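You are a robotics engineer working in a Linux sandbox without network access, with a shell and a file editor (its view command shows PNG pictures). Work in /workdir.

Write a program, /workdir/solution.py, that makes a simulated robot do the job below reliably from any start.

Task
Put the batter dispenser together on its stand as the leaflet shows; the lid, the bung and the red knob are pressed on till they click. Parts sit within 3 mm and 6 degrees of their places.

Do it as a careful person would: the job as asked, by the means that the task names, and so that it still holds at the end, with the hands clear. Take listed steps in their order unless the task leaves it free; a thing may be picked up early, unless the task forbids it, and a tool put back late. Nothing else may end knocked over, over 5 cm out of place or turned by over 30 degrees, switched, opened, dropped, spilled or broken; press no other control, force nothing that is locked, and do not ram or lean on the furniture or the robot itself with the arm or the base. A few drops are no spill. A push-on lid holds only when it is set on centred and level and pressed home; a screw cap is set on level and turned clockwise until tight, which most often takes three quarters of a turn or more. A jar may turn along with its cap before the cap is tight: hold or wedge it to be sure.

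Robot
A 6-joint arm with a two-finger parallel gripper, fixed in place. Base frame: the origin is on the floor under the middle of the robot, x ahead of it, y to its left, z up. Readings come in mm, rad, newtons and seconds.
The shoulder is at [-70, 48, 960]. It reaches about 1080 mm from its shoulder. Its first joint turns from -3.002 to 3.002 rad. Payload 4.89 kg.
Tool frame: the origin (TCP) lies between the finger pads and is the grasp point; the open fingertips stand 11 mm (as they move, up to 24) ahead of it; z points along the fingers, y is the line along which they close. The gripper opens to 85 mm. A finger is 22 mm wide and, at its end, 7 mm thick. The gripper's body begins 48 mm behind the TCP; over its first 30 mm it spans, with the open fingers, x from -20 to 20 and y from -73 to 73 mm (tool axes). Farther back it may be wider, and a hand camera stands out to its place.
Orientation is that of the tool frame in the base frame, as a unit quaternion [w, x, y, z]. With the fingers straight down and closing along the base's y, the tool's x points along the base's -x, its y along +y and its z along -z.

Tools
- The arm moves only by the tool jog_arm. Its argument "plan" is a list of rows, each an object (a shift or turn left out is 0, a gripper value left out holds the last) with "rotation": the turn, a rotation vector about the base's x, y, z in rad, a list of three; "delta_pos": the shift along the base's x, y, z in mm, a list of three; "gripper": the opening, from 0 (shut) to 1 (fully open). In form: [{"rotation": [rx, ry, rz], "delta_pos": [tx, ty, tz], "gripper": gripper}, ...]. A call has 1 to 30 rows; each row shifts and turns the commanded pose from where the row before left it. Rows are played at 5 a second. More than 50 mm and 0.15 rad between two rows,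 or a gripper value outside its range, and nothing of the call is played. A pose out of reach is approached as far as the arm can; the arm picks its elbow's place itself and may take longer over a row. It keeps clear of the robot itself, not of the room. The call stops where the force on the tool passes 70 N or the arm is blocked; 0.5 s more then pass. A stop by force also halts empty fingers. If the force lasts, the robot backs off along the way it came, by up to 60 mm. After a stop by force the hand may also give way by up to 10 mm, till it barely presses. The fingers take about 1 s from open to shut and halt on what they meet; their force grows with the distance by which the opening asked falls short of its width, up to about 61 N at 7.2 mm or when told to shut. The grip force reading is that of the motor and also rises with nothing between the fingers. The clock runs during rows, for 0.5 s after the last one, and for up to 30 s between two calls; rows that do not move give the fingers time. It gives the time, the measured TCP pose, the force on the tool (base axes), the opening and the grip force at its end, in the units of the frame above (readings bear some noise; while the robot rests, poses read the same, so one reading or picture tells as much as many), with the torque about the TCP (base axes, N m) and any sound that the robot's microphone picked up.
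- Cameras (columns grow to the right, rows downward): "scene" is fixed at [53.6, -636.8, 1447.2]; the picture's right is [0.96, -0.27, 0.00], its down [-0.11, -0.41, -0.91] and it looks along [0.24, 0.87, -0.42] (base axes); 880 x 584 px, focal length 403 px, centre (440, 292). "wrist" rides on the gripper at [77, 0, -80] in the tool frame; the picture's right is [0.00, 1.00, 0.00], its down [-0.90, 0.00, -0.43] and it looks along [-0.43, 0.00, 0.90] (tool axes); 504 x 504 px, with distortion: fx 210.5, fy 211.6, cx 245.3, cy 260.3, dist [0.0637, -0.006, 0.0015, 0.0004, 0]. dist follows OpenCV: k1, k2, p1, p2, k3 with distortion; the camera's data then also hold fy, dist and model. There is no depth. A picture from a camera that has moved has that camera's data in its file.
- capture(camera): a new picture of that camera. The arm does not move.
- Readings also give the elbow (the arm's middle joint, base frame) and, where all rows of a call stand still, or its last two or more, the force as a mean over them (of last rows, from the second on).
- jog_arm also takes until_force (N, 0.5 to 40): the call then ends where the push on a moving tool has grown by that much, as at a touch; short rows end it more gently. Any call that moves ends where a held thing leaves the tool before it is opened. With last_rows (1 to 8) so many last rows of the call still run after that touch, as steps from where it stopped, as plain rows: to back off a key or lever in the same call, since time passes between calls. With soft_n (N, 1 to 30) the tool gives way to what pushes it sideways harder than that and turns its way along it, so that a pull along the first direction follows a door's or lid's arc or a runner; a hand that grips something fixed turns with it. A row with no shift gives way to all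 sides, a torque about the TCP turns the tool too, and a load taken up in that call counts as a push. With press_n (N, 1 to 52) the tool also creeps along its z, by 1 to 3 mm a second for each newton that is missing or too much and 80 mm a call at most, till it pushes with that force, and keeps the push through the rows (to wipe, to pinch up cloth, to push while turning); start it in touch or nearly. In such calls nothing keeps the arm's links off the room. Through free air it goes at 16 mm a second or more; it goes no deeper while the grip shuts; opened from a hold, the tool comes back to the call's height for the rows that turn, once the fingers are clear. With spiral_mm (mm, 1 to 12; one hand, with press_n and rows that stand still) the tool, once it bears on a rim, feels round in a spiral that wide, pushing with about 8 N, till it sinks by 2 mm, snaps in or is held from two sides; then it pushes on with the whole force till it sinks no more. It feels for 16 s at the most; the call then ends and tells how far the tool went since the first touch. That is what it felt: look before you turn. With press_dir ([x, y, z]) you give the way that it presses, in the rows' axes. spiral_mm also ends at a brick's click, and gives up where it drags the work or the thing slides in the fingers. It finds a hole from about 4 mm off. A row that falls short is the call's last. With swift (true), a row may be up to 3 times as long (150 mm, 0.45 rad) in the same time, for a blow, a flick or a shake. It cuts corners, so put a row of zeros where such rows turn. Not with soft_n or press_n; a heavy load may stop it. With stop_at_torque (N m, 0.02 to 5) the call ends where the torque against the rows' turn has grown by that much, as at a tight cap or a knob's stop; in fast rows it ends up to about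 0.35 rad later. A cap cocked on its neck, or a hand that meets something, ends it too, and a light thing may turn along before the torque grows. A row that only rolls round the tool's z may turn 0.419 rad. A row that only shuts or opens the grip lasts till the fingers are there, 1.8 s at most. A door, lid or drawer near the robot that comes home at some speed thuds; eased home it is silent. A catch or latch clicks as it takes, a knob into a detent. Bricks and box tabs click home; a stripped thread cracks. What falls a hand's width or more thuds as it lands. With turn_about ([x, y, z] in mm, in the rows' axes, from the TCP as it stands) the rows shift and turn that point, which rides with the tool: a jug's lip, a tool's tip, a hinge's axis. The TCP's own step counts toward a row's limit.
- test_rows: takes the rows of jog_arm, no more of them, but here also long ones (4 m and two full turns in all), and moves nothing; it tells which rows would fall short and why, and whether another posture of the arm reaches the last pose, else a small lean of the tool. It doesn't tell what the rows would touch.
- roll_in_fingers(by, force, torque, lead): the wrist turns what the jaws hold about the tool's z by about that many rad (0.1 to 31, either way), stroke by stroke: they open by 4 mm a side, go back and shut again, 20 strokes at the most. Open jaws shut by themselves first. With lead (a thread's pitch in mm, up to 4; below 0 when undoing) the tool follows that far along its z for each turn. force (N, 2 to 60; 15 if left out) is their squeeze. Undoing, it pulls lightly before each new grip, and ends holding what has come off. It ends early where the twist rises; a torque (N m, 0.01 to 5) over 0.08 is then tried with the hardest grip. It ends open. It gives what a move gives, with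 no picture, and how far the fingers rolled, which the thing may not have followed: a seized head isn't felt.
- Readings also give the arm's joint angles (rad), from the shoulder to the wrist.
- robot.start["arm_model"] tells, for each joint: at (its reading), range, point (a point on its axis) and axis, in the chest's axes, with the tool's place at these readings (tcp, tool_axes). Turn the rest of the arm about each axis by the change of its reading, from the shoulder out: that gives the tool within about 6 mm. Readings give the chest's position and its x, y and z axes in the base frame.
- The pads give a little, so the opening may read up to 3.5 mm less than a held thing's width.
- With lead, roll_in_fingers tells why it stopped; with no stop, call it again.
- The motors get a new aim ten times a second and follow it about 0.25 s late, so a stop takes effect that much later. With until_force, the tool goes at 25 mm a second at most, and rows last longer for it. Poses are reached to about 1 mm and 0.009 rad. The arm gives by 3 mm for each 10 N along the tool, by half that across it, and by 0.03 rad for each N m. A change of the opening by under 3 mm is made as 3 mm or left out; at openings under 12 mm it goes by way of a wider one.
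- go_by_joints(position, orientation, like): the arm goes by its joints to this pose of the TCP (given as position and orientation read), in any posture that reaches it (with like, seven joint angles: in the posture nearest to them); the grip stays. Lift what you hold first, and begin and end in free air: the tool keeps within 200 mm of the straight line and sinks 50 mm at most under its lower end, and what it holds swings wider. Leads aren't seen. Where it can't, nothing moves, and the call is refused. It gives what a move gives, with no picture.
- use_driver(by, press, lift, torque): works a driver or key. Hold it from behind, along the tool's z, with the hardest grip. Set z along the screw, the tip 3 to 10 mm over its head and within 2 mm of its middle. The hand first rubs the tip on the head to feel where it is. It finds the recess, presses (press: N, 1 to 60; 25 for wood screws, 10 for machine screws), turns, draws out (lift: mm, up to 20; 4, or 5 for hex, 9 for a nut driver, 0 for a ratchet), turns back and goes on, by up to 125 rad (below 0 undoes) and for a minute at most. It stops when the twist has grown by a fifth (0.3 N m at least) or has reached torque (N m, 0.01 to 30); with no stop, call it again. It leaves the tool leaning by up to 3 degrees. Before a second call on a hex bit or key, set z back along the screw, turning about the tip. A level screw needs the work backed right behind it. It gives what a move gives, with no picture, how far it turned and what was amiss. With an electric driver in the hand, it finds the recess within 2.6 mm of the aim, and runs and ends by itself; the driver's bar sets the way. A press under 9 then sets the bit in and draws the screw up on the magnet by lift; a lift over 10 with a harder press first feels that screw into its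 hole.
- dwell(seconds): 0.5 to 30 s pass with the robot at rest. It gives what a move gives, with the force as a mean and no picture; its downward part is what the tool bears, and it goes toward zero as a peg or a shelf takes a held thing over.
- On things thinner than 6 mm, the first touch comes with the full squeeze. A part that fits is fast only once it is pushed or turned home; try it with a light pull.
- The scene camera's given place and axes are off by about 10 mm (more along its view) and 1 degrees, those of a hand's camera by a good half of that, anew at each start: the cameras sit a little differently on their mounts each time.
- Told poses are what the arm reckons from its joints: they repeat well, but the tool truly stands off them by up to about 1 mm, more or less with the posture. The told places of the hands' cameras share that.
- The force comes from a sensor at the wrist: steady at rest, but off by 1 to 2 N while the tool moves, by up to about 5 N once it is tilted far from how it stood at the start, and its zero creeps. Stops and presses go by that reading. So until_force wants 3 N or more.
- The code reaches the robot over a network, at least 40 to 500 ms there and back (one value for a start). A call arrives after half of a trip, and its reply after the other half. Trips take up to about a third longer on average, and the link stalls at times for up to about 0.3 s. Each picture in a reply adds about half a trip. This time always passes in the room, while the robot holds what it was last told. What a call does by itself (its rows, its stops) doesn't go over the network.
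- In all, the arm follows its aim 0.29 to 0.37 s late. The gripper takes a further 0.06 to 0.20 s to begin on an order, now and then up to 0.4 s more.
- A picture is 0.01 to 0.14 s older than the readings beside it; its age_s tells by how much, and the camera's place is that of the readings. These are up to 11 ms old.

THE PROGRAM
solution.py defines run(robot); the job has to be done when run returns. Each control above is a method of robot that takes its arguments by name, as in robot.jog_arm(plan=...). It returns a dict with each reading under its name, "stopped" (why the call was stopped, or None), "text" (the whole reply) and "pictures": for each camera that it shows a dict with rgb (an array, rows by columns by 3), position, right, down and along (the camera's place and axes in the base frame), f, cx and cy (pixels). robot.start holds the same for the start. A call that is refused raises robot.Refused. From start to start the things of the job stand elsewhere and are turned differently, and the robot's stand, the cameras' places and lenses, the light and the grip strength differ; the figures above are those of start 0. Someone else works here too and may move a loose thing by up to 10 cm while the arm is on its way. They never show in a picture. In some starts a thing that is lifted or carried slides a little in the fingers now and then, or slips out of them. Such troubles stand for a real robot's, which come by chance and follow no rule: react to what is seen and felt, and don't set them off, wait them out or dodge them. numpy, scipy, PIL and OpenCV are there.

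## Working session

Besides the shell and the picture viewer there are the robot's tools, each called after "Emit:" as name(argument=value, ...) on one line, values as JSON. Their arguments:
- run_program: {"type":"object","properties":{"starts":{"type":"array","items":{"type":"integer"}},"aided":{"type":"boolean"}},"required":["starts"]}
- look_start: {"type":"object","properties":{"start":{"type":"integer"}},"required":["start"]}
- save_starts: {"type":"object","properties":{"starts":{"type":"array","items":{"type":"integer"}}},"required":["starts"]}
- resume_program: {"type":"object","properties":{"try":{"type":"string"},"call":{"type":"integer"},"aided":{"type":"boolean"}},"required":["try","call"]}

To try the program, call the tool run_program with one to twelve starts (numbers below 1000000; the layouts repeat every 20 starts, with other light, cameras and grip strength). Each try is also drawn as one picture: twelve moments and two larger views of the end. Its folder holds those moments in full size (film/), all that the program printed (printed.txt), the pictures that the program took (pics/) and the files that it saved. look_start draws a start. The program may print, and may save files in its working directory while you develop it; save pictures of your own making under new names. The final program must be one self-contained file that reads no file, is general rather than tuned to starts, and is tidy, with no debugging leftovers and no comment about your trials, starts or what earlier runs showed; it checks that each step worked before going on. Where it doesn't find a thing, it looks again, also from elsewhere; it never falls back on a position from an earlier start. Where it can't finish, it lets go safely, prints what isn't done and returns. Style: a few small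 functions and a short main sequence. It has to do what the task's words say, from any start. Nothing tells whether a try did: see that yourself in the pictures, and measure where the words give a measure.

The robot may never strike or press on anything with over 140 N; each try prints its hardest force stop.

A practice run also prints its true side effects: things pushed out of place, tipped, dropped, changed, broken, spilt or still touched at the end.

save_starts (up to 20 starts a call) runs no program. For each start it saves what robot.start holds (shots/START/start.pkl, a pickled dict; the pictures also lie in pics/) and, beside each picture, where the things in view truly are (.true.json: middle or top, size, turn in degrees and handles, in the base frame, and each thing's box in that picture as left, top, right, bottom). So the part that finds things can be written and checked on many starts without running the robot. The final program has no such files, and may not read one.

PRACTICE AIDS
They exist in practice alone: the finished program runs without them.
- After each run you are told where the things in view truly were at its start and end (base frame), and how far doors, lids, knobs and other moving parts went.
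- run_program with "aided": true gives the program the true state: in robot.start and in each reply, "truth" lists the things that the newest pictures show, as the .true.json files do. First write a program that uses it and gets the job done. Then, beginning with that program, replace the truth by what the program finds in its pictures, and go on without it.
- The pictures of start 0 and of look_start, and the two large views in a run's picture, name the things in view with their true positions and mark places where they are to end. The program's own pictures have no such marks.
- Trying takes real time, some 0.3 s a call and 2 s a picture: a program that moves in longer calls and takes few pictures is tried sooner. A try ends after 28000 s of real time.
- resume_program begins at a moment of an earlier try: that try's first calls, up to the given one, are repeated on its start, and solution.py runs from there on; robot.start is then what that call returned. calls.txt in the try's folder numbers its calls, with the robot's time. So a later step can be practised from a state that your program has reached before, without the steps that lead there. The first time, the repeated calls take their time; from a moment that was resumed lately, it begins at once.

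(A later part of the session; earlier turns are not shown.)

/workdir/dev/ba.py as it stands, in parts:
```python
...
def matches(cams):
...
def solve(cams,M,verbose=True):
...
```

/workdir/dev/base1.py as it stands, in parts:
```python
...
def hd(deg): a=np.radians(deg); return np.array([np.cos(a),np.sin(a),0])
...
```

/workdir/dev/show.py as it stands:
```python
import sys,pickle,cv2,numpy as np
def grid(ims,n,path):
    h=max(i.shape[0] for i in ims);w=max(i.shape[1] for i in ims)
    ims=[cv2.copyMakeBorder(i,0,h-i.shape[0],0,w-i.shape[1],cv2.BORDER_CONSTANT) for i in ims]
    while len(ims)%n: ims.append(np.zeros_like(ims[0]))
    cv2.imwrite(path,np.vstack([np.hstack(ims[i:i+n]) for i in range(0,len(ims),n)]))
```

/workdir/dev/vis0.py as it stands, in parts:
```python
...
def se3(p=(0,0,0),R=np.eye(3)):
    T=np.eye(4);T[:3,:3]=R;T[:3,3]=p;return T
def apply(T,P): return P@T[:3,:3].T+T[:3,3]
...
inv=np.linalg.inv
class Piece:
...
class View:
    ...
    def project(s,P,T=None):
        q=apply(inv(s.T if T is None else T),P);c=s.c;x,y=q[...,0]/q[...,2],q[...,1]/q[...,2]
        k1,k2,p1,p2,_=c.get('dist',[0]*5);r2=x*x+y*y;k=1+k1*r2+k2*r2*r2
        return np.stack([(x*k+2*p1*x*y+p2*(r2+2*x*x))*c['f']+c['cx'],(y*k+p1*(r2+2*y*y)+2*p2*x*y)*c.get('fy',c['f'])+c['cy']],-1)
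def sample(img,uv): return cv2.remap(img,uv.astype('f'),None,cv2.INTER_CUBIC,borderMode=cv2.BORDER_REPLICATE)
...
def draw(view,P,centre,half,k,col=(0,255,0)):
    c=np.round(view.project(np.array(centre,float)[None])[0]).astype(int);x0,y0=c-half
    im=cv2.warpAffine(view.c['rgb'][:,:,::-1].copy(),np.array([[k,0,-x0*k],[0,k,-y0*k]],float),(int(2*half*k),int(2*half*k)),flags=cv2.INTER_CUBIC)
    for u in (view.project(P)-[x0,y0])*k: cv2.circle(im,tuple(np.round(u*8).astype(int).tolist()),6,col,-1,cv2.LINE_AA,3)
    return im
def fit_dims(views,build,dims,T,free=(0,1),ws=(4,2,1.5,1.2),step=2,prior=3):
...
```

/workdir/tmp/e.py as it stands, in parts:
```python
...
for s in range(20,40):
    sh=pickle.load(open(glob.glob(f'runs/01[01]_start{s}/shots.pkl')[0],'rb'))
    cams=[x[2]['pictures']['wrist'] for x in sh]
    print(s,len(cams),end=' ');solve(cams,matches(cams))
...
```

View /workdir/tmp/s22.png

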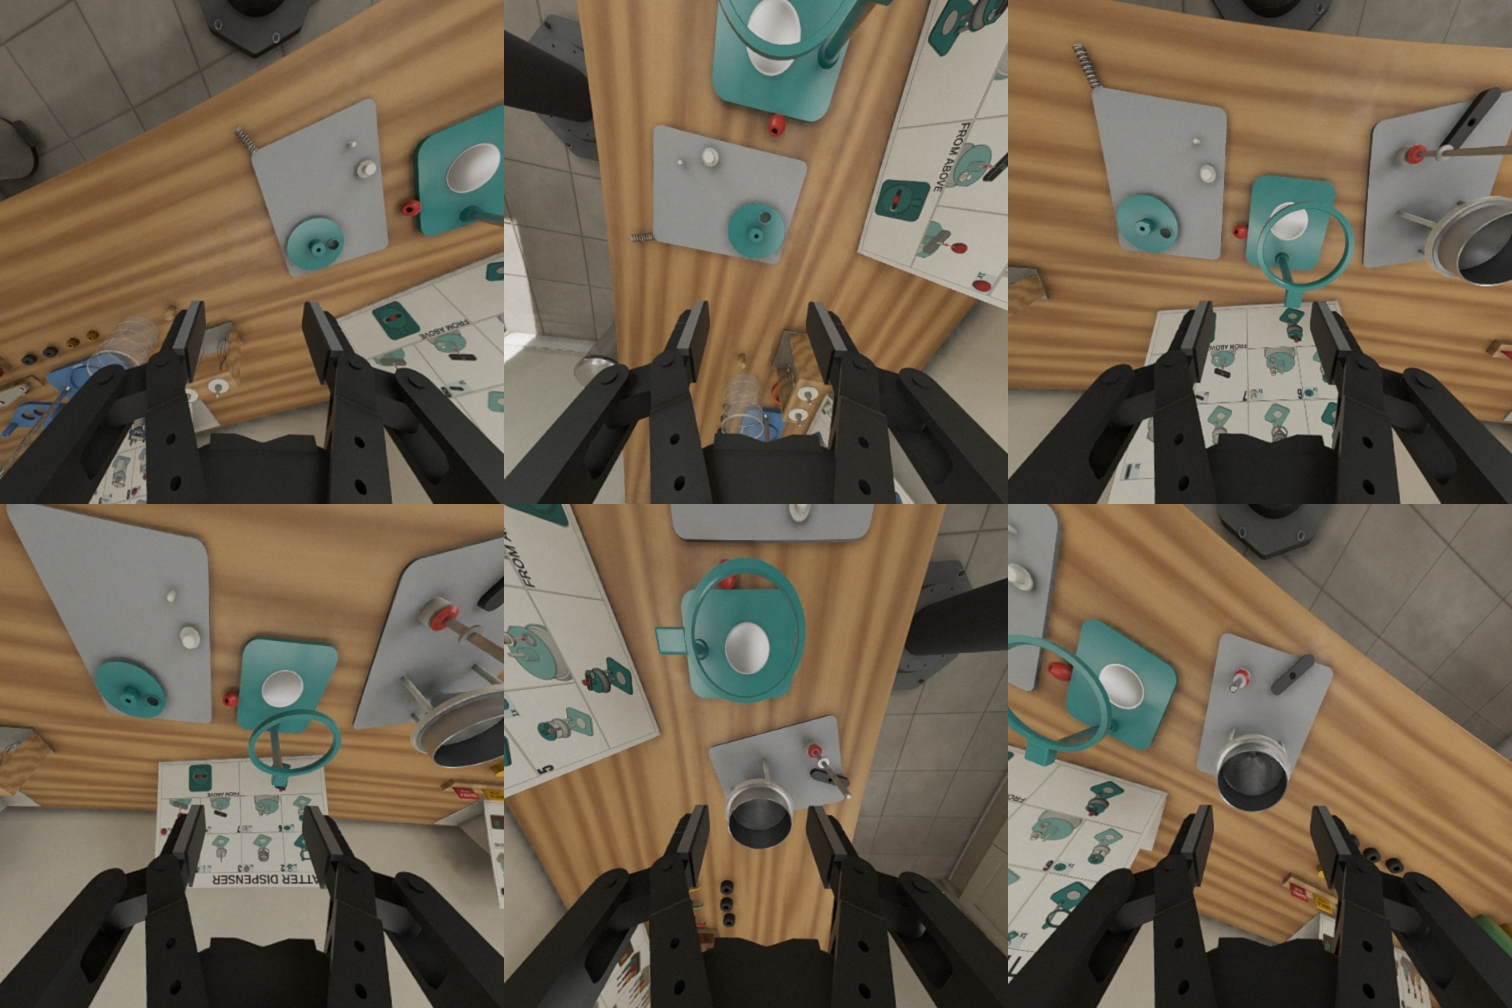

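View /workdir/start0/pics/000_scene.png

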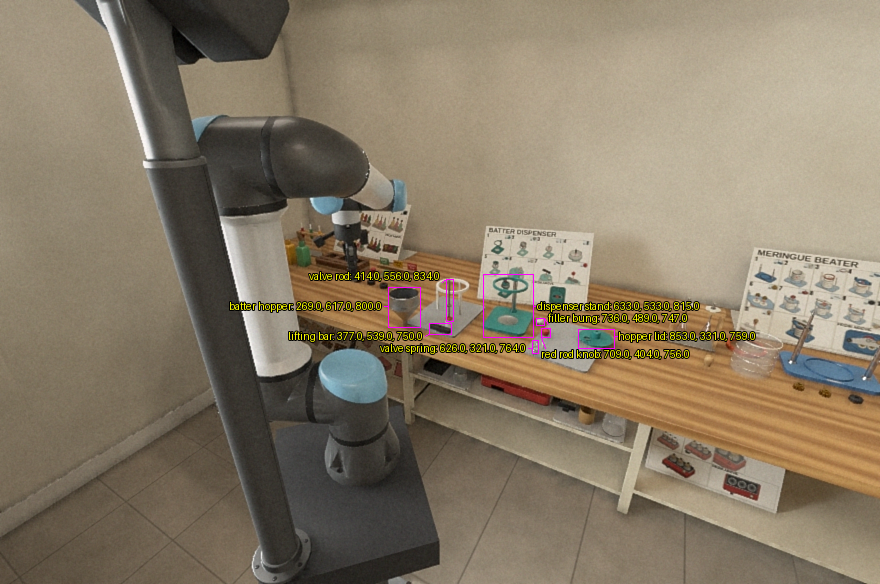

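```bash
cd /workdir && cat > tmp/a.py <<'E'
import json
for n in range(20):
    t=json.load(open(f'shots/{n}/pics/000_scene.true.json'))['things']
    print(n,' | '.join(f"{x['name'].split()[-1][:4]} {int(x['centre'][0])},{int(x['centre'][1])},{int(x['centre'][2])} y{int(x['yaw'])}"+(f" T{x['tilt']}" if x['tilt'] else '') for x in t))
E
python tmp/a.py
```

```text
0 stan 633,533,815 y-40 | hopp 269,617,800 y134 | rod 414,556,834 y-46 | spri 626,321,764 y150 | bar 377,539,750 y-48 | lid 853,331,759 y-180 | bung 736,489,747 y-132 T111 | knob 709,404,756 y-162
1 stan 465,618,815 y-38 | hopp 262,781,814 y-38 | rod 230,648,834 y-38 | spri 534,484,764 y42 | bar 240,579,749 y-118 T14 | lid 683,432,759 y1 | bung 457,333,747 y16 T111 | knob 593,339,756 y74 | boar 236,738,789 y-38
2 stan 447,551,815 y-45 | hopp 245,710,814 y-30 | rod 230,574,834 y-30 | spri 534,185,743 y152 T90 | bar 148,592,750 y27 | lid 647,380,759 y116 | bung 497,387,755 y-89 | knob 522,500,749 y133 T137 | boar 573,358,749 y-46
3 stan 581,535,815 y121 | hopp 429,711,814 y-42 | rod 387,581,834 y-42 | spri 619,266,764 y-5 | bar 379,642,750 y-41 | lid 781,319,759 y100 | bung 686,250,755 y-49 | knob 592,334,756 y-76
4 stan 573,500,815 y-40 | hopp 439,659,814 y-44 | rod 392,530,834 y-44 | spri 682,436,743 y45 T90 | bar 516,607,750 y-124 | lid 713,282,759 y148 | bung 597,235,755 y112 | knob 683,156,756 y14
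5 stan 568,490,815 y-53 | hopp 409,639,814 y-42 | rod 365,509,834 y-42 | spri 707,364,764 y-167 | bar 294,568,750 y28 | lid 831,257,758 y-163 T8 | bung 636,211,755 y-143 | knob 577,383,750 y109 T114
6 stan 542,515,815 y140 | hopp 392,668,814 y-48 | rod 335,544,834 y-48 | spri 598,383,764 y32 | bar 254,587,750 y93 | lid 680,330,759 y143 | bung 593,175,747 y-20 T111 | knob 568,258,756 y67
7 stan 591,522,815 y-47 | hopp 440,704,814 y-51 | rod 378,582,834 y-51 | spri 679,223,764 y-121 | bar 247,670,750 y-58 T12 | lid 754,425,759 y-90 | bung 585,351,755 y99 | knob 853,251,749 y-108 T78
8 stan 475,577,815 y-52 | hopp 322,753,814 y-45 | rod 272,626,834 y-45 | spri 579,346,764 y-92 | bar 347,618,746 y-135 T31 | lid 725,384,759 y-167 | bung 611,274,755 y143 | knob 549,299,756 y-172 | boar 624,407,749 y-50
9 stan 525,527,815 y-46 | hopp 392,684,814 y-43 | rod 347,555,834 y-43 | spri 705,271,764 y13 | bar 226,612,750 y-1 | lid 657,429,759 y-39 | bung 645,184,755 y80 | knob 773,230,749 y177 T138 | boar 670,326,749 y-38
10 stan 429,625,815 y-41 | hopp 151,748,808 y168 | rod 261,679,834 y-43 | spri 625,561,764 y-60 | bar 264,897,750 y-139 | lid 669,373,758 y104 T8 | bung 515,380,755 y171 | knob 513,578,749 y92 T180
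11 stan 513,486,815 y-130 | hopp 330,637,814 y-39 | rod 295,505,834 y-39 | spri 588,337,764 y123 | bar 178,560,750 y-76 | lid 720,234,759 y-47 | bung 656,299,755 y105 | knob 622,375,756 y116 | boar 635,281,749 y-44
12 stan 489,679,815 y-47 | hopp 333,814,814 y-46 | rod 282,688,834 y-46 | spri 480,464,764 y124 | bar 224,658,748 y163 T15 | lid 617,530,759 y-25 | bung 642,397,755 y-116 | knob 541,357,756 y65 | boar 603,462,749 y-52
13 stan 499,621,815 y-46 | hopp 348,782,814 y-41 | rod 307,652,834 y-41 | spri 538,465,764 y-54 | bar 249,683,750 y14 | lid 725,442,759 y-51 | bung 579,386,755 y-49 | knob 714,277,749 y-178 T99 | boar 641,441,749 y-43 | boar 319,741,789 y-41
14 stan 528,435,815 y-51 | hopp 392,612,814 y-45 | rod 343,484,834 y-45 | spri 678,167,764 y-106 | bar 414,489,750 y60 | lid 798,246,759 y-97 | bung 559,246,755 y111 | knob 559,288,748 y155 | boar 706,247,749 y-48
15 stan 506,629,815 y-50 | hopp 328,797,814 y-33 | rod 306,663,834 y-33 | spri 596,318,764 y-32 | bar 196,696,750 y57 | lid 665,493,759 y126 | bung 744,391,755 y-177 | knob 479,311,749 y116 T99 | boar 644,429,749 y-44
16 stan 513,558,815 y-46 | hopp 344,692,814 y-48 | rod 288,567,834 y-48 | spri 505,321,764 y-99 | bar 234,640,750 y22 | lid 665,454,759 y-79 | bung 671,230,748 y-169 T3 | knob 573,339,756 y-36 | boar 310,655,789 y-48
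17 stan 405,569,815 y-41 | hopp 274,754,814 y-46 | rod 222,628,834 y-46 | spri 394,380,764 y-45 | bar 101,680,750 y-18 | lid 535,473,759 y50 | bung 650,320,747 y41 T111 | knob 373,305,749 y111 T180 | boar 242,715,789 y-46
18 stan 576,534,815 y-143 | hopp 425,720,814 y-44 | rod 378,592,834 y-44 | spri 738,272,764 y23 | bar 252,680,750 y160 T12 | lid 732,426,759 y114 | bung 631,291,755 y-63 | knob 829,351,756 y-129
19 stan 638,592,815 y-47 | hopp 482,752,814 y-48 | rod 426,628,834 y-48 | spri 792,254,743 y-127 T90 | bar 339,667,750 y-12 | lid 831,357,759 y117 | bung 622,346,755 y-11 | knob 687,294,756 y-101
```

```bash
cd /workdir && cat > tmp/b.py <<'E'
import sys;sys.path.insert(0,'dev')
from vis0 import *
import glob
ims=[]
for s in range(20,40):
    d=glob.glob(f'runs/01?_start{s}')[0]
    sh=pickle.load(open(d+'/shots.pkl','rb'))
    im=sh[2][2]['pictures']['wrist']['rgb'][:330,:,::-1].copy()
    cv2.putText(im,str(s),(5,20),0,0.7,(0,255,0),2)
    ims.append(im)
grid(ims,4,'tmp/all.png')
E
python tmp/b.py
```

```text
(no output)
```

View /workdir/tmp/all.png

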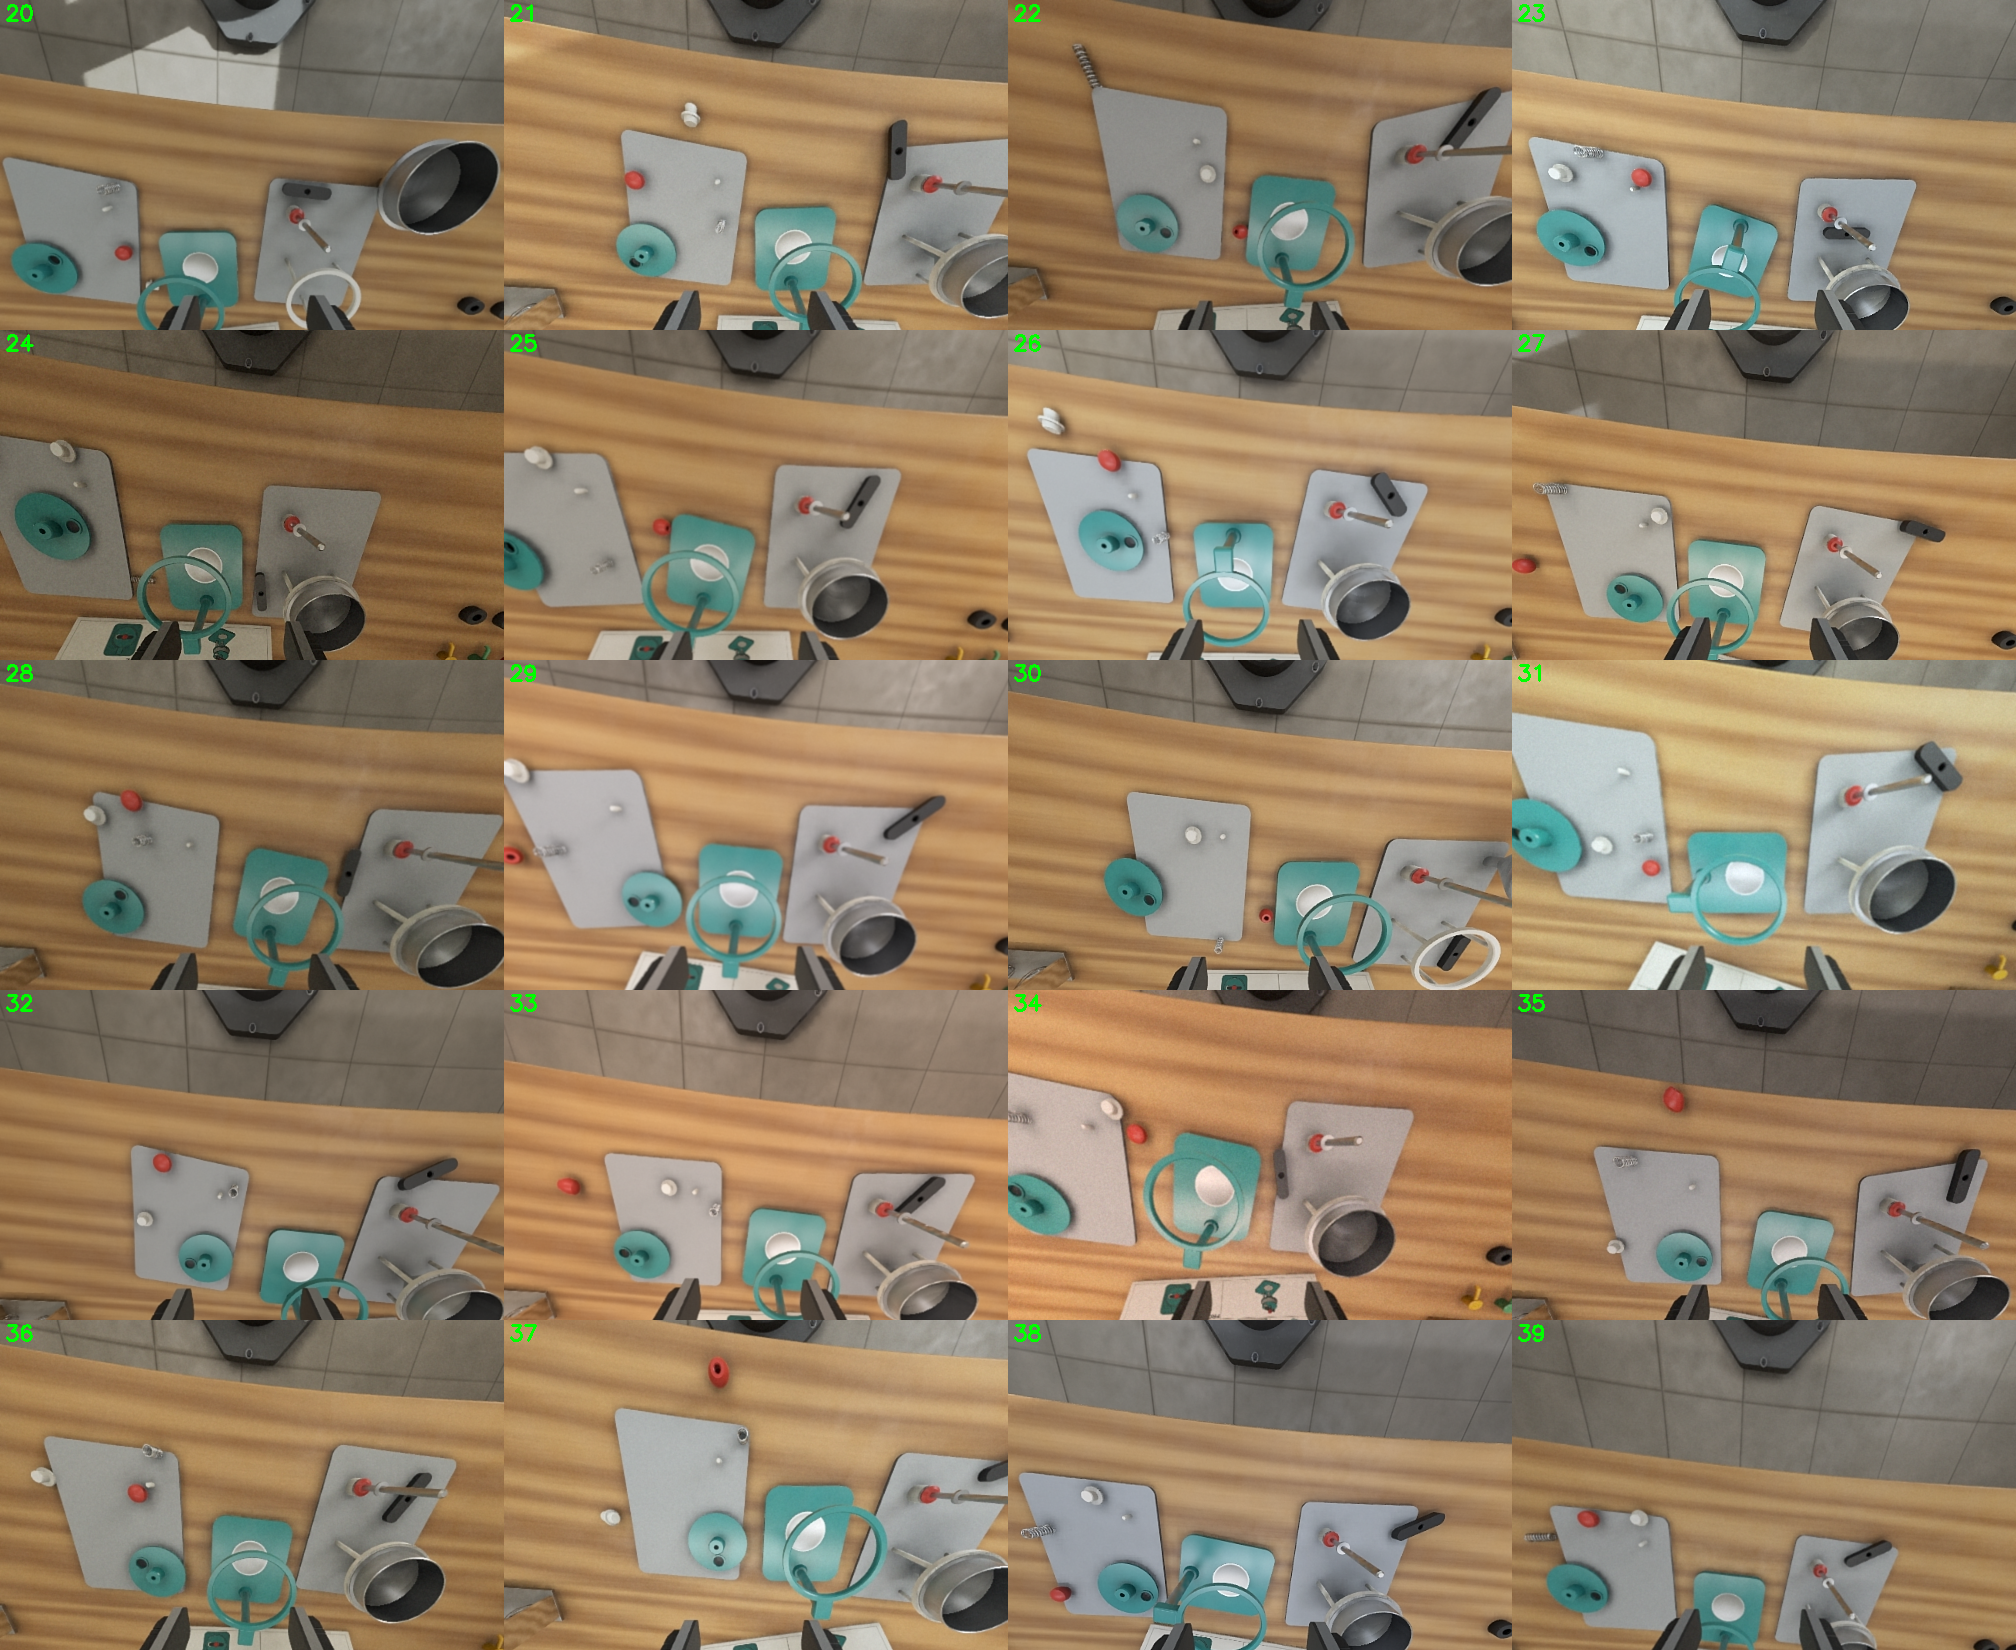

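```bash
cd /workdir && cat > dev/data.py <<'E'
import glob,pickle,json,numpy as np
def survey(s):
    d=glob.glob(f'/workdir/runs/01[01]_start{s}')[0]
    return pickle.load(open(d+'/shots.pkl','rb'))
def truth(s):
    t=json.load(open(f'/workdir/shots/{s%20}/pics/000_scene.true.json'))['things']
    return {x['name'].split()[-1]:x for x in t}
E
cat > tmp/b.py <<'E'
import sys;sys.path.insert(0,'dev')
from vis0 import *
from data import *
ims=[];mounts={}
for s in range(20,40):
    sh=survey(s);cams=[x[2]['pictures']['wrist'] for x in sh]
    m=solve(cams,matches(cams));mounts[s]=m
    c=np.array(truth(s)['stand']['centre']);c[2]=737
    a,b=np.meshgrid(np.arange(-620,620,2.),np.arange(340,-380,-2.))
    P=c+a[...,None]*hd(-38)+b[...,None]*hd(52)
    L=[]
    for cam in cams:
        v=View(cam,m);uv=v.project(P);q=apply(inv(v.T),P)
        ok=(uv[...,0]>0)&(uv[...,0]<503)&(uv[...,1]>0)&((uv[...,1]<295)|((abs(uv[...,0]-250)>200)&(uv[...,1]<370)))&(q[...,2]>0)
        im=sample(v.img,uv);im[~ok]=np.nan;L.append(im)
    im=np.nan_to_num(np.nanmedian(L,0)).clip(0,255).astype('u1')[:,:,::-1].copy()
    cv2.putText(im,str(s),(5,20),0,0.7,(0,255,0),2);ims.append(im)
grid(ims[:12],3,'tmp/all.png');pickle.dump(mounts,open('dev/mounts.pkl','wb'))
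E
python tmp/b.py 2>&1 | grep -v Warn
```

```text
  im=np.nan_to_num(np.nanmedian(L,0)).clip(0,255).astype('u1')[:,:,::-1].copy()
842 194 0.263 tool dp [-4.47 -5.49  1.46] rot deg [0.267 0.451 0.442]
854 168 0.381 tool dp [ 0.44 -1.2  -1.4 ] rot deg [-0.802  0.246 -0.272]
848 203 0.188 tool dp [ 6.15 -2.07 -7.43] rot deg [ 0.177 -0.384 -0.288]
557 145 0.271 tool dp [-1.68 -1.76  0.56] rot deg [-0.684  0.049 -0.116]
682 131 0.265 tool dp [-0.64  5.36  0.49] rot deg [-0.593  0.749  0.003]
791 258 0.19 tool dp [0.48 1.33 6.08] rot deg [ 0.022  0.492 -0.247]
683 127 0.208 tool dp [ -0.5   -2.48 -12.29] rot deg [-0.009  0.527 -0.138]
682 162 0.395 tool dp [ -4.88  -1.07 -10.02] rot deg [ 0.394 -0.134 -0.449]
996 205 0.229 tool dp [-7.26 -0.74  7.7 ] rot deg [ 0.556 -0.764 -0.121]
677 171 0.186 tool dp [-7.54  1.99 -2.33] rot deg [-0.085  0.567 -0.242]
701 161 0.187 tool dp [ 1.61 -3.26 -1.91] rot deg [0.311 0.448 0.136]
859 194 0.219 tool dp [ 0.46  0.71 -3.82] rot deg [-0.759  0.447 -0.048]
671 157 0.215 tool dp [-2.43  0.42  3.66] rot deg [ 0.147 -0.252  0.419]
775 177 0.227 tool dp [-0.08 -0.35 -4.98] rot deg [-0.281 -0.189 -0.696]
1124 248 0.28 tool dp [  2.96   2.04 -16.73] rot deg [-0.12  -0.772 -0.111]
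878 154 0.359 tool dp [-5.33 -0.98  6.26] rot deg [-0.302 -0.063  0.537]
915 177 0.208 tool dp [-1.94  3.05 -3.69] rot deg [-0.362  0.303  0.039]
821 195 0.186 tool dp [ 3.84 -1.33 -0.6 ] rot deg [-0.27   0.616 -0.168]
532 161 0.229 tool dp [-4.14  0.97  8.81] rot deg [0.041 0.568 0.529]
929 221 0.307 tool dp [-1.01  5.29 -5.88] rot deg [ 0.334 -0.091 -0.238]
```

View /workdir/tmp/all.png

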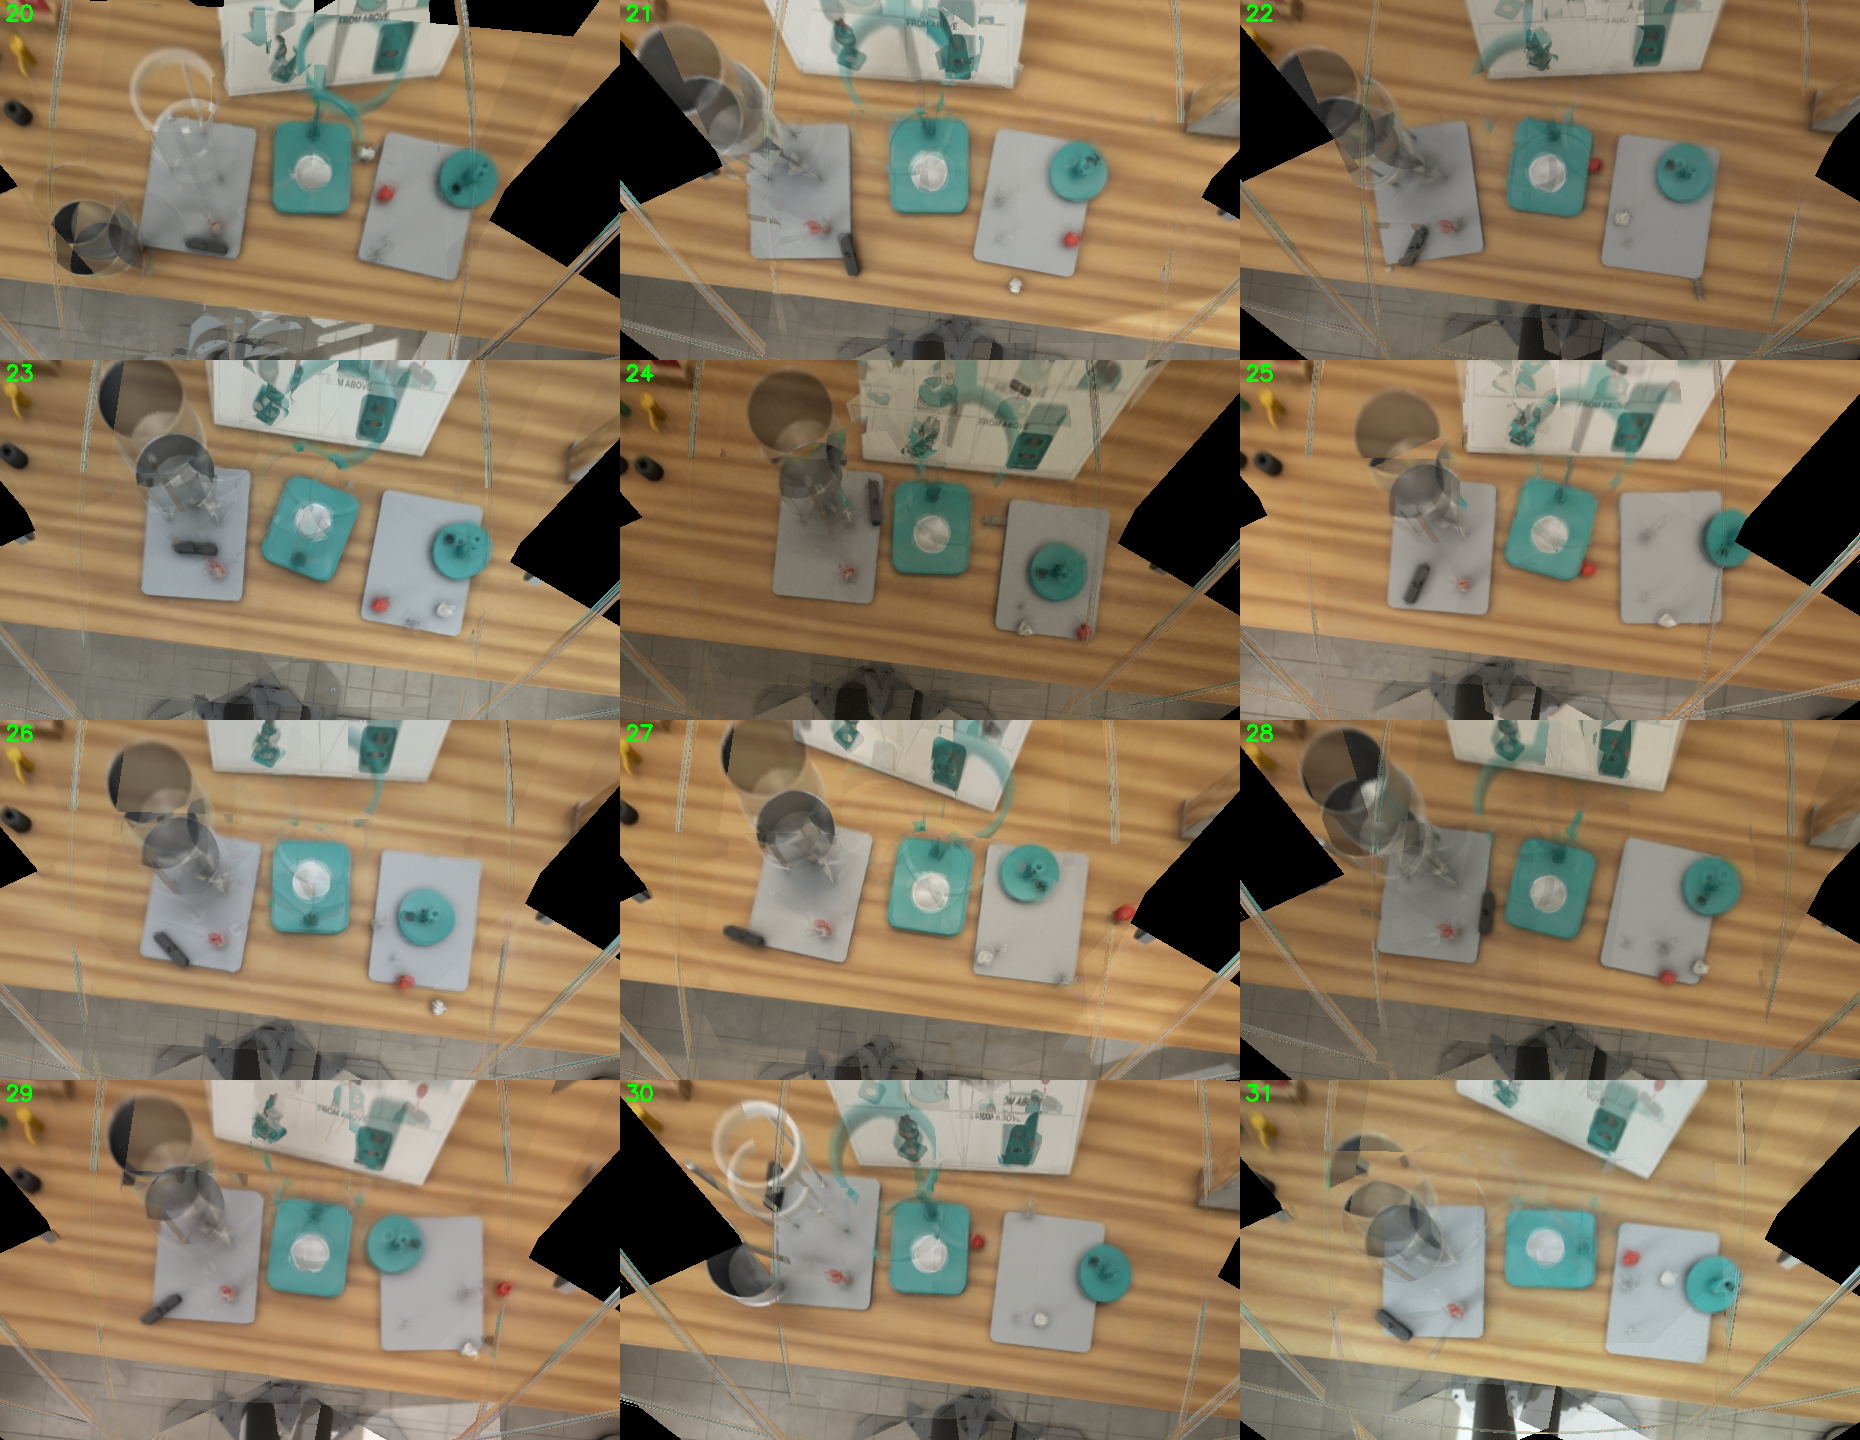

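```bash
cd /workdir && cat > tmp/a.py <<'E'
import sys;sys.path.insert(0,'dev')
from vis0 import *
for r in ['004_start12','006_start14','007_start14','008_start14']:
    sh=pickle.load(open(f'runs/{r}/shots.pkl','rb'));print(r,[s[0] for s in sh])
sh=pickle.load(open('runs/006_start14/shots.pkl','rb'))
ims=[s[2]['pictures']['wrist']['rgb'][60:340,110:390,::-1] for s in sh if s[0] in('spring','bungknob')]
grid([cv2.resize(i,None,fx=1.5,fy=1.5,interpolation=cv2.INTER_CUBIC) for i in ims],4,'tmp/y.png')
E
python tmp/a.py; ls runs/009_start14/pics | tail -30
```

```text
004_start12 ['above', '78', '34', '12', '56', 'lid', 'bung', 'knob', 'spring', 'rod', 'hopper', 'stand', 'bar']
006_start14 ['lid', 'lid', 'lid', 'lid', 'lid', 'spring', 'spring', 'spring', 'spring', 'bungknob', 'bungknob', 'bungknob', 'bungknob', 'bungknob', 'bungknob', 'rod', 'rod', 'rod', 'rod', 'rodlow', 'rodlow', 'hopper', 'hopper', 'hopper', 'hopper', 'stand', 'stand', 'stand', 'stand']
007_start14 ['hopper0', 'hopper1', 'hopper2', 'hopper3', 'hopper4', 'hopper5', 'rod0', 'rod1', 'rod2', 'rod3', 'rod4', 'rod5', 'rod6', 'rod6', 'spring0', 'spring1', 'spring2', 'spring3', 'spring4', 'spring5']
008_start14 ['lid0', 'lid1', 'lid_side', 'lid_under', 'lid3', 'lid4', 'lid5', 'lid6', 'bung0', 'bung1', 'bung_side', 'bung_under', 'bung3', 'bung4', 'bung5', 'bung6']
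143_wrist.json
143_wrist.png
145_wrist.json
145_wrist.png
150_scene.json
150_scene.png
152_scene.json
152_scene.png
157_wrist.json
157_wrist.png
160_wrist.json
160_wrist.png
163_wrist.json
163_wrist.png
168_wrist.json
168_wrist.png
170_wrist.json
170_wrist.png
174_scene.json
174_scene.png
176_scene.json
176_scene.png
181_wrist.json
181_wrist.png
183_wrist.json
183_wrist.png
```

View /workdir/tmp/y.png

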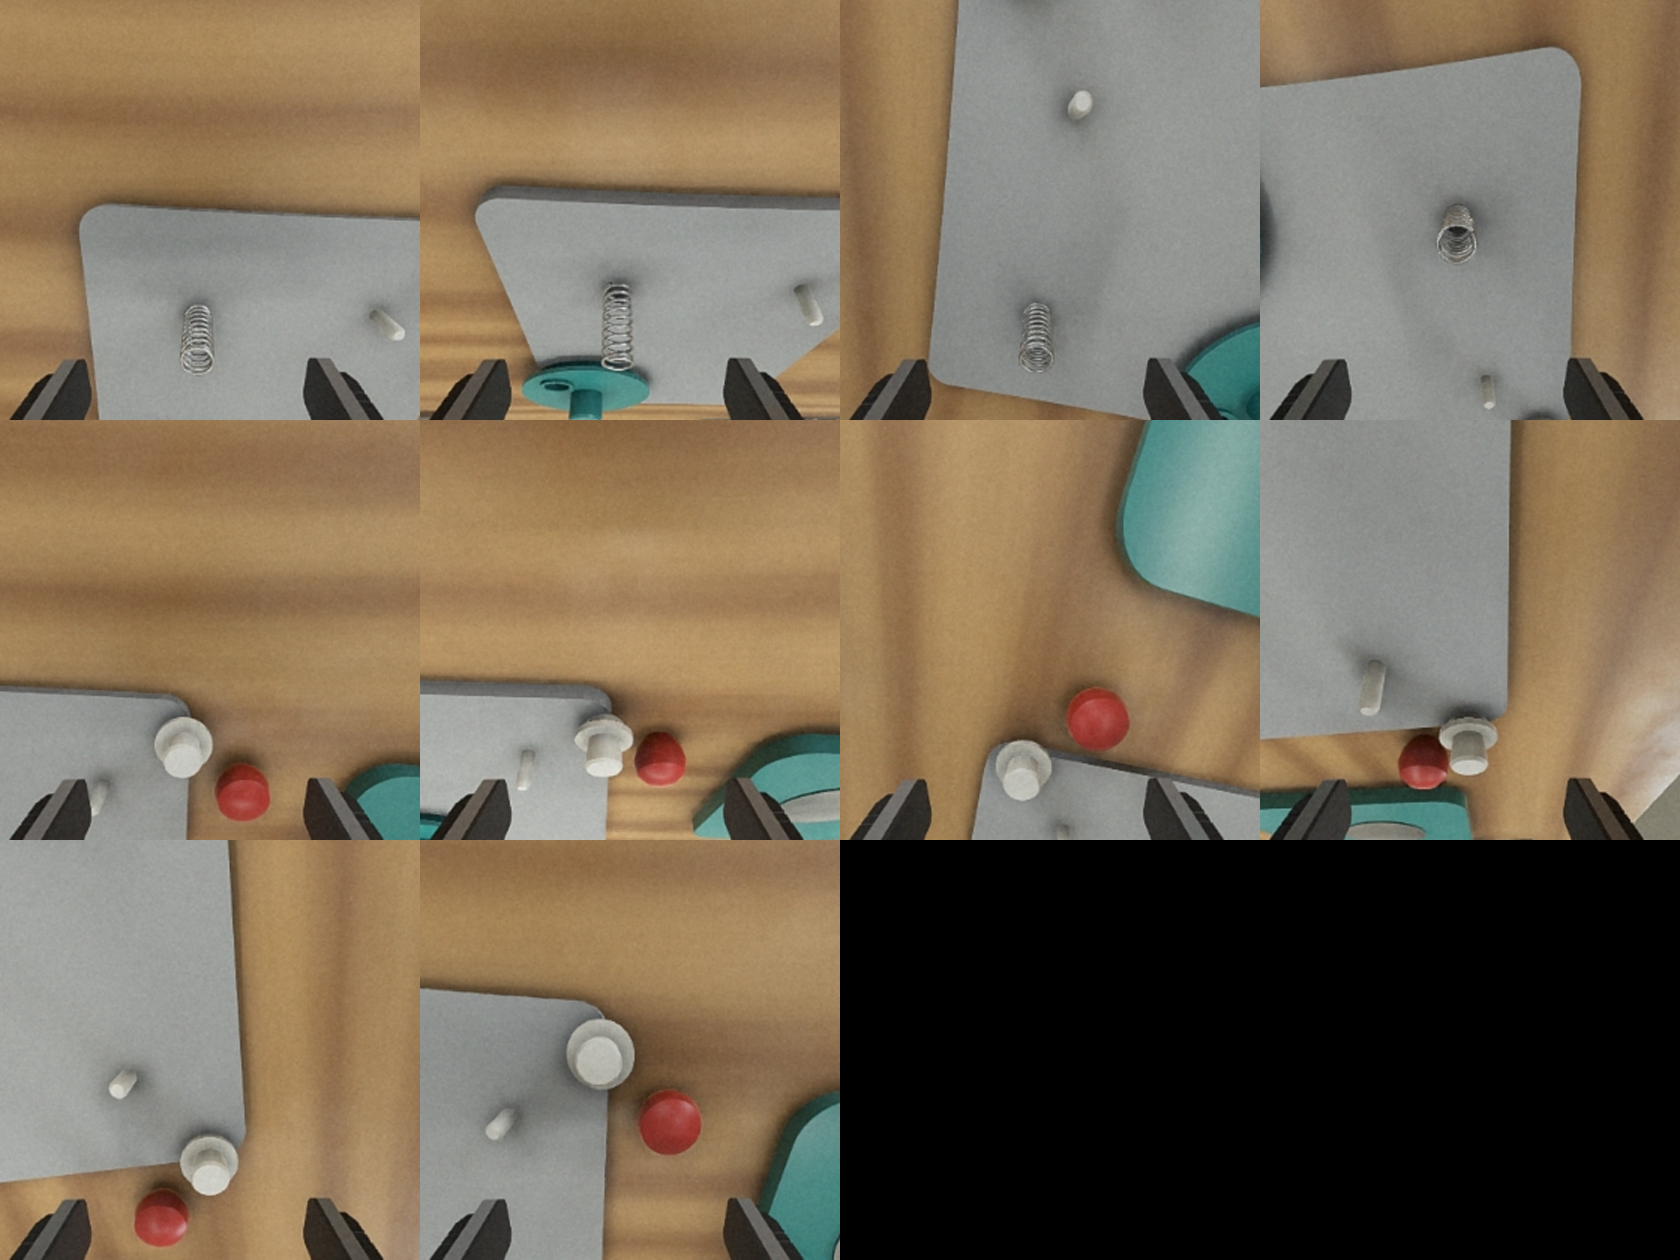

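```bash
cd /workdir && cat > tmp/a.py <<'E'
import sys;sys.path.insert(0,'dev')
from vis0 import *
ims=[]
for r in ['007_start14','008_start14']:
    sh=pickle.load(open(f'runs/{r}/shots.pkl','rb'))
    ims+=[s[2]['pictures']['wrist']['rgb'][:,:,::-1] for s in sh if s[0] in('hopper3','rod3','rod6','spring3','lid3','bung3','bung6')]
ims+=[cv2.imread(f'runs/009_start14/pics/{n}_wrist.png') for n in (157,163,181,183)]
grid([i[40:440,50:450] for i in ims],4,'tmp/y.png')
E
python tmp/a.py
```

```text
(no output)
```

View /workdir/tmp/y.png

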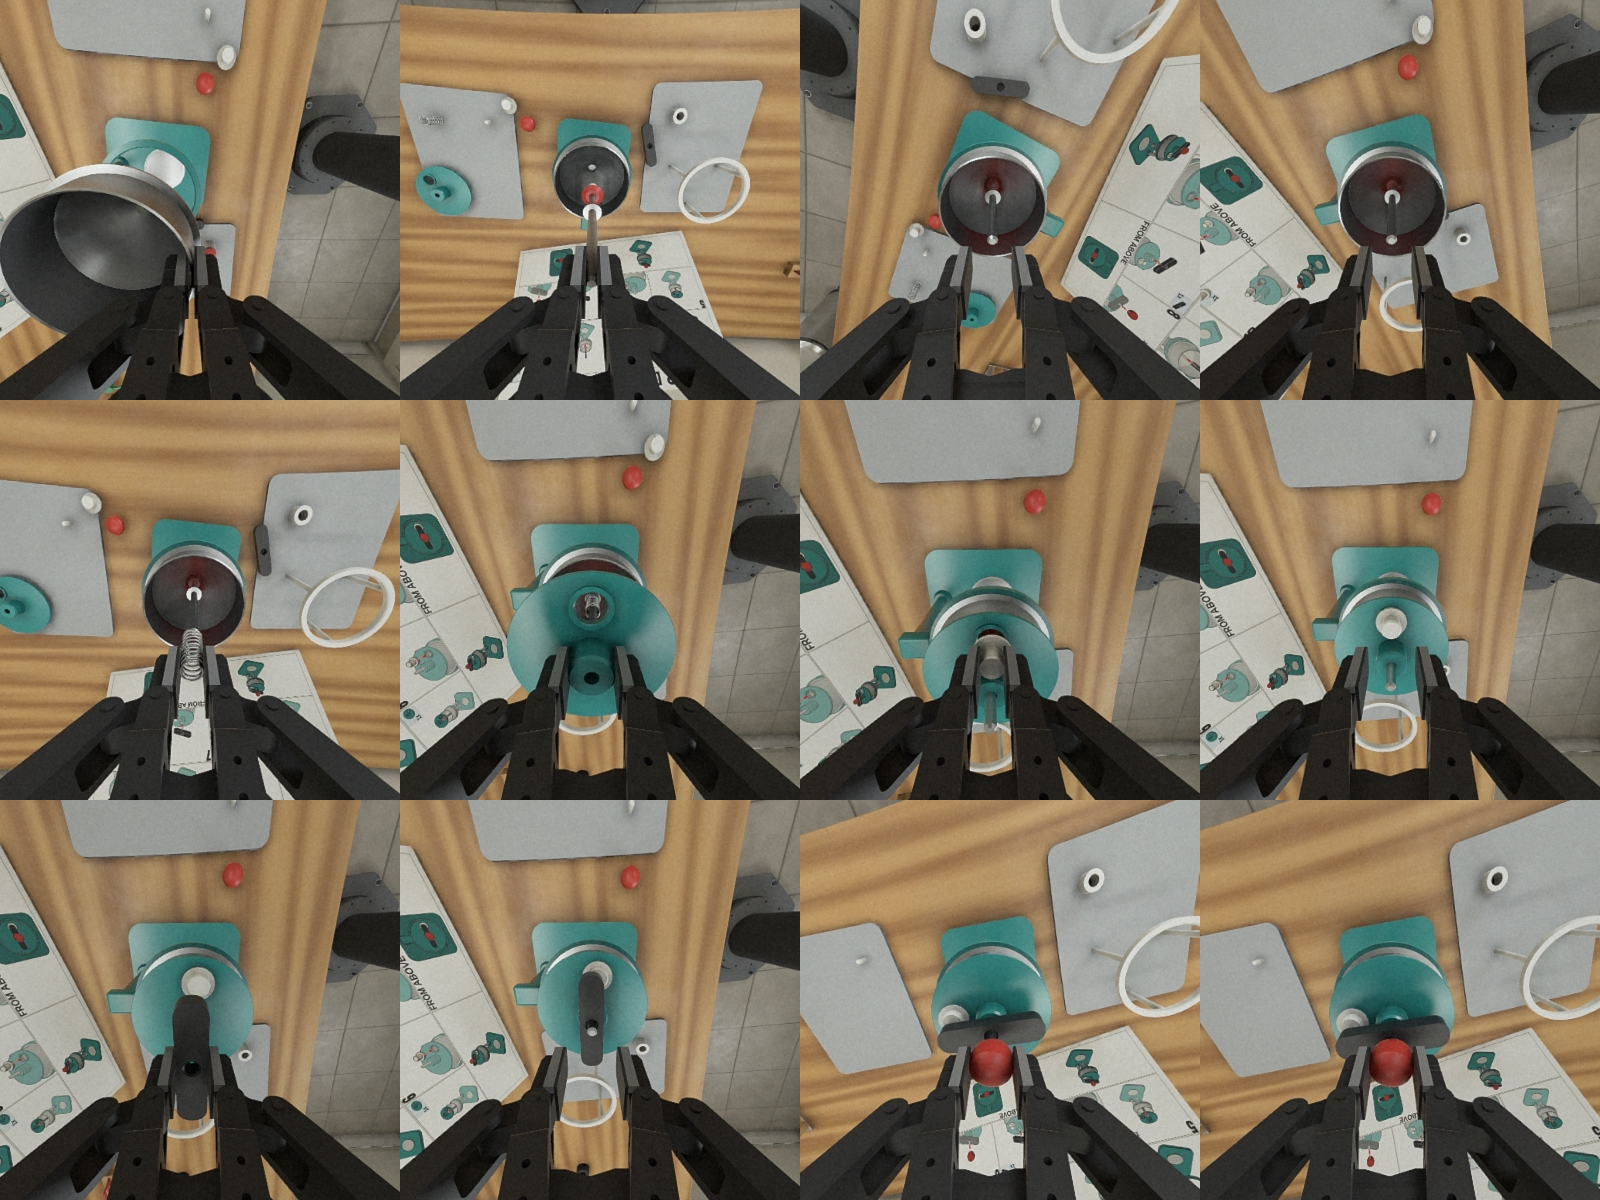

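```bash
cd /workdir
cat > tmp/a.py <<'E'
import sys;sys.path.insert(0,'dev')
from vis0 import *
import json
m=np.array([1.842,1.102,-10.078,0.00243,0.0086,0.00455])
sh=pickle.load(open('runs/006_start14/shots.pkl','rb'))
V=[View(s[2]['pictures']['wrist'],m) for s in sh if s[0]=='bungknob']
def knob(lut,r0,r1,z1,r2,z2,r3,z3,r4,z4): return [Piece([(0,0),(r0,0),(r1,z1),(r2,z2),(r3,z3),(r4,z4),(0,z4)],lut=lut)]
T,P=fit_dims(V,knob,dict(r0=8.3,r1=12.5,z1=6,r2=14.2,z2=13,r3=12.7,z3=20.5,r4=6,z4=26),se3([559,288,735]),step=1,prior=1.5)
ims=[draw(v,p,T[:3,3]+[0,0,13],30,6) for v,p in zip(V,P)]
ims+=[draw(v,p[:0],T[:3,3]+[0,0,13],30,6) for v,p in zip(V,P)][:4]
for n in (174,176):
    im=cv2.imread(f'runs/009_start14/pics/{n}_scene.png').astype(int);r=(im[...,2]>2.2*im[...,1]+10).astype('f')
    y,x=np.unravel_index(cv2.GaussianBlur(r,(0,0),12).argmax(),r.shape)
    ims.append(cv2.resize(im[y-60:y+60,x-60:x+60].astype('u1'),None,fx=3,fy=3,interpolation=cv2.INTER_CUBIC))
grid(ims,4,'tmp/y.png')
for n in (2,5,7,9,10,13,14,15,17,0):
    t=[x for x in json.load(open(f'shots/{n}/pics/000_scene.true.json'))['things'] if 'knob' in x['name']][0];print(t)
E
python tmp/a.py
```

```text
pose [559.56 287.63 735.  ] [0. 0. 0.] {'r0': 8.83, 'r1': 12.53, 'z1': 6.55, 'r2': 14.07, 'z2': 12.26, 'r3': 12.85, 'z3': 20.77, 'r4': 7.19, 'z4': 26.56} med 0.243Traceback (most recent call last):
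  File "/workdir/tmp/a.py", line 14, in <module>
    ims.append(cv2.resize(im[y-60:y+60,x-60:x+60].astype('u1'),None,fx=3,fy=3,interpolation=cv2.INTER_CUBIC))
               ~~~~~~~~~~^^^^^^^^^^^^^^^^^^^^^^^^^^^^^^^^^^^^^^^^^^^^^^^^^^^^^^^^^^^^^^^^^^^^^^^^^^^^^^^^^^^
cv2.error: OpenCV(4.12.0) /io/opencv/modules/imgproc/src/resize.cpp:4208: error: (-215:Assertion failed) !ssize.empty() in function 'resize'
```

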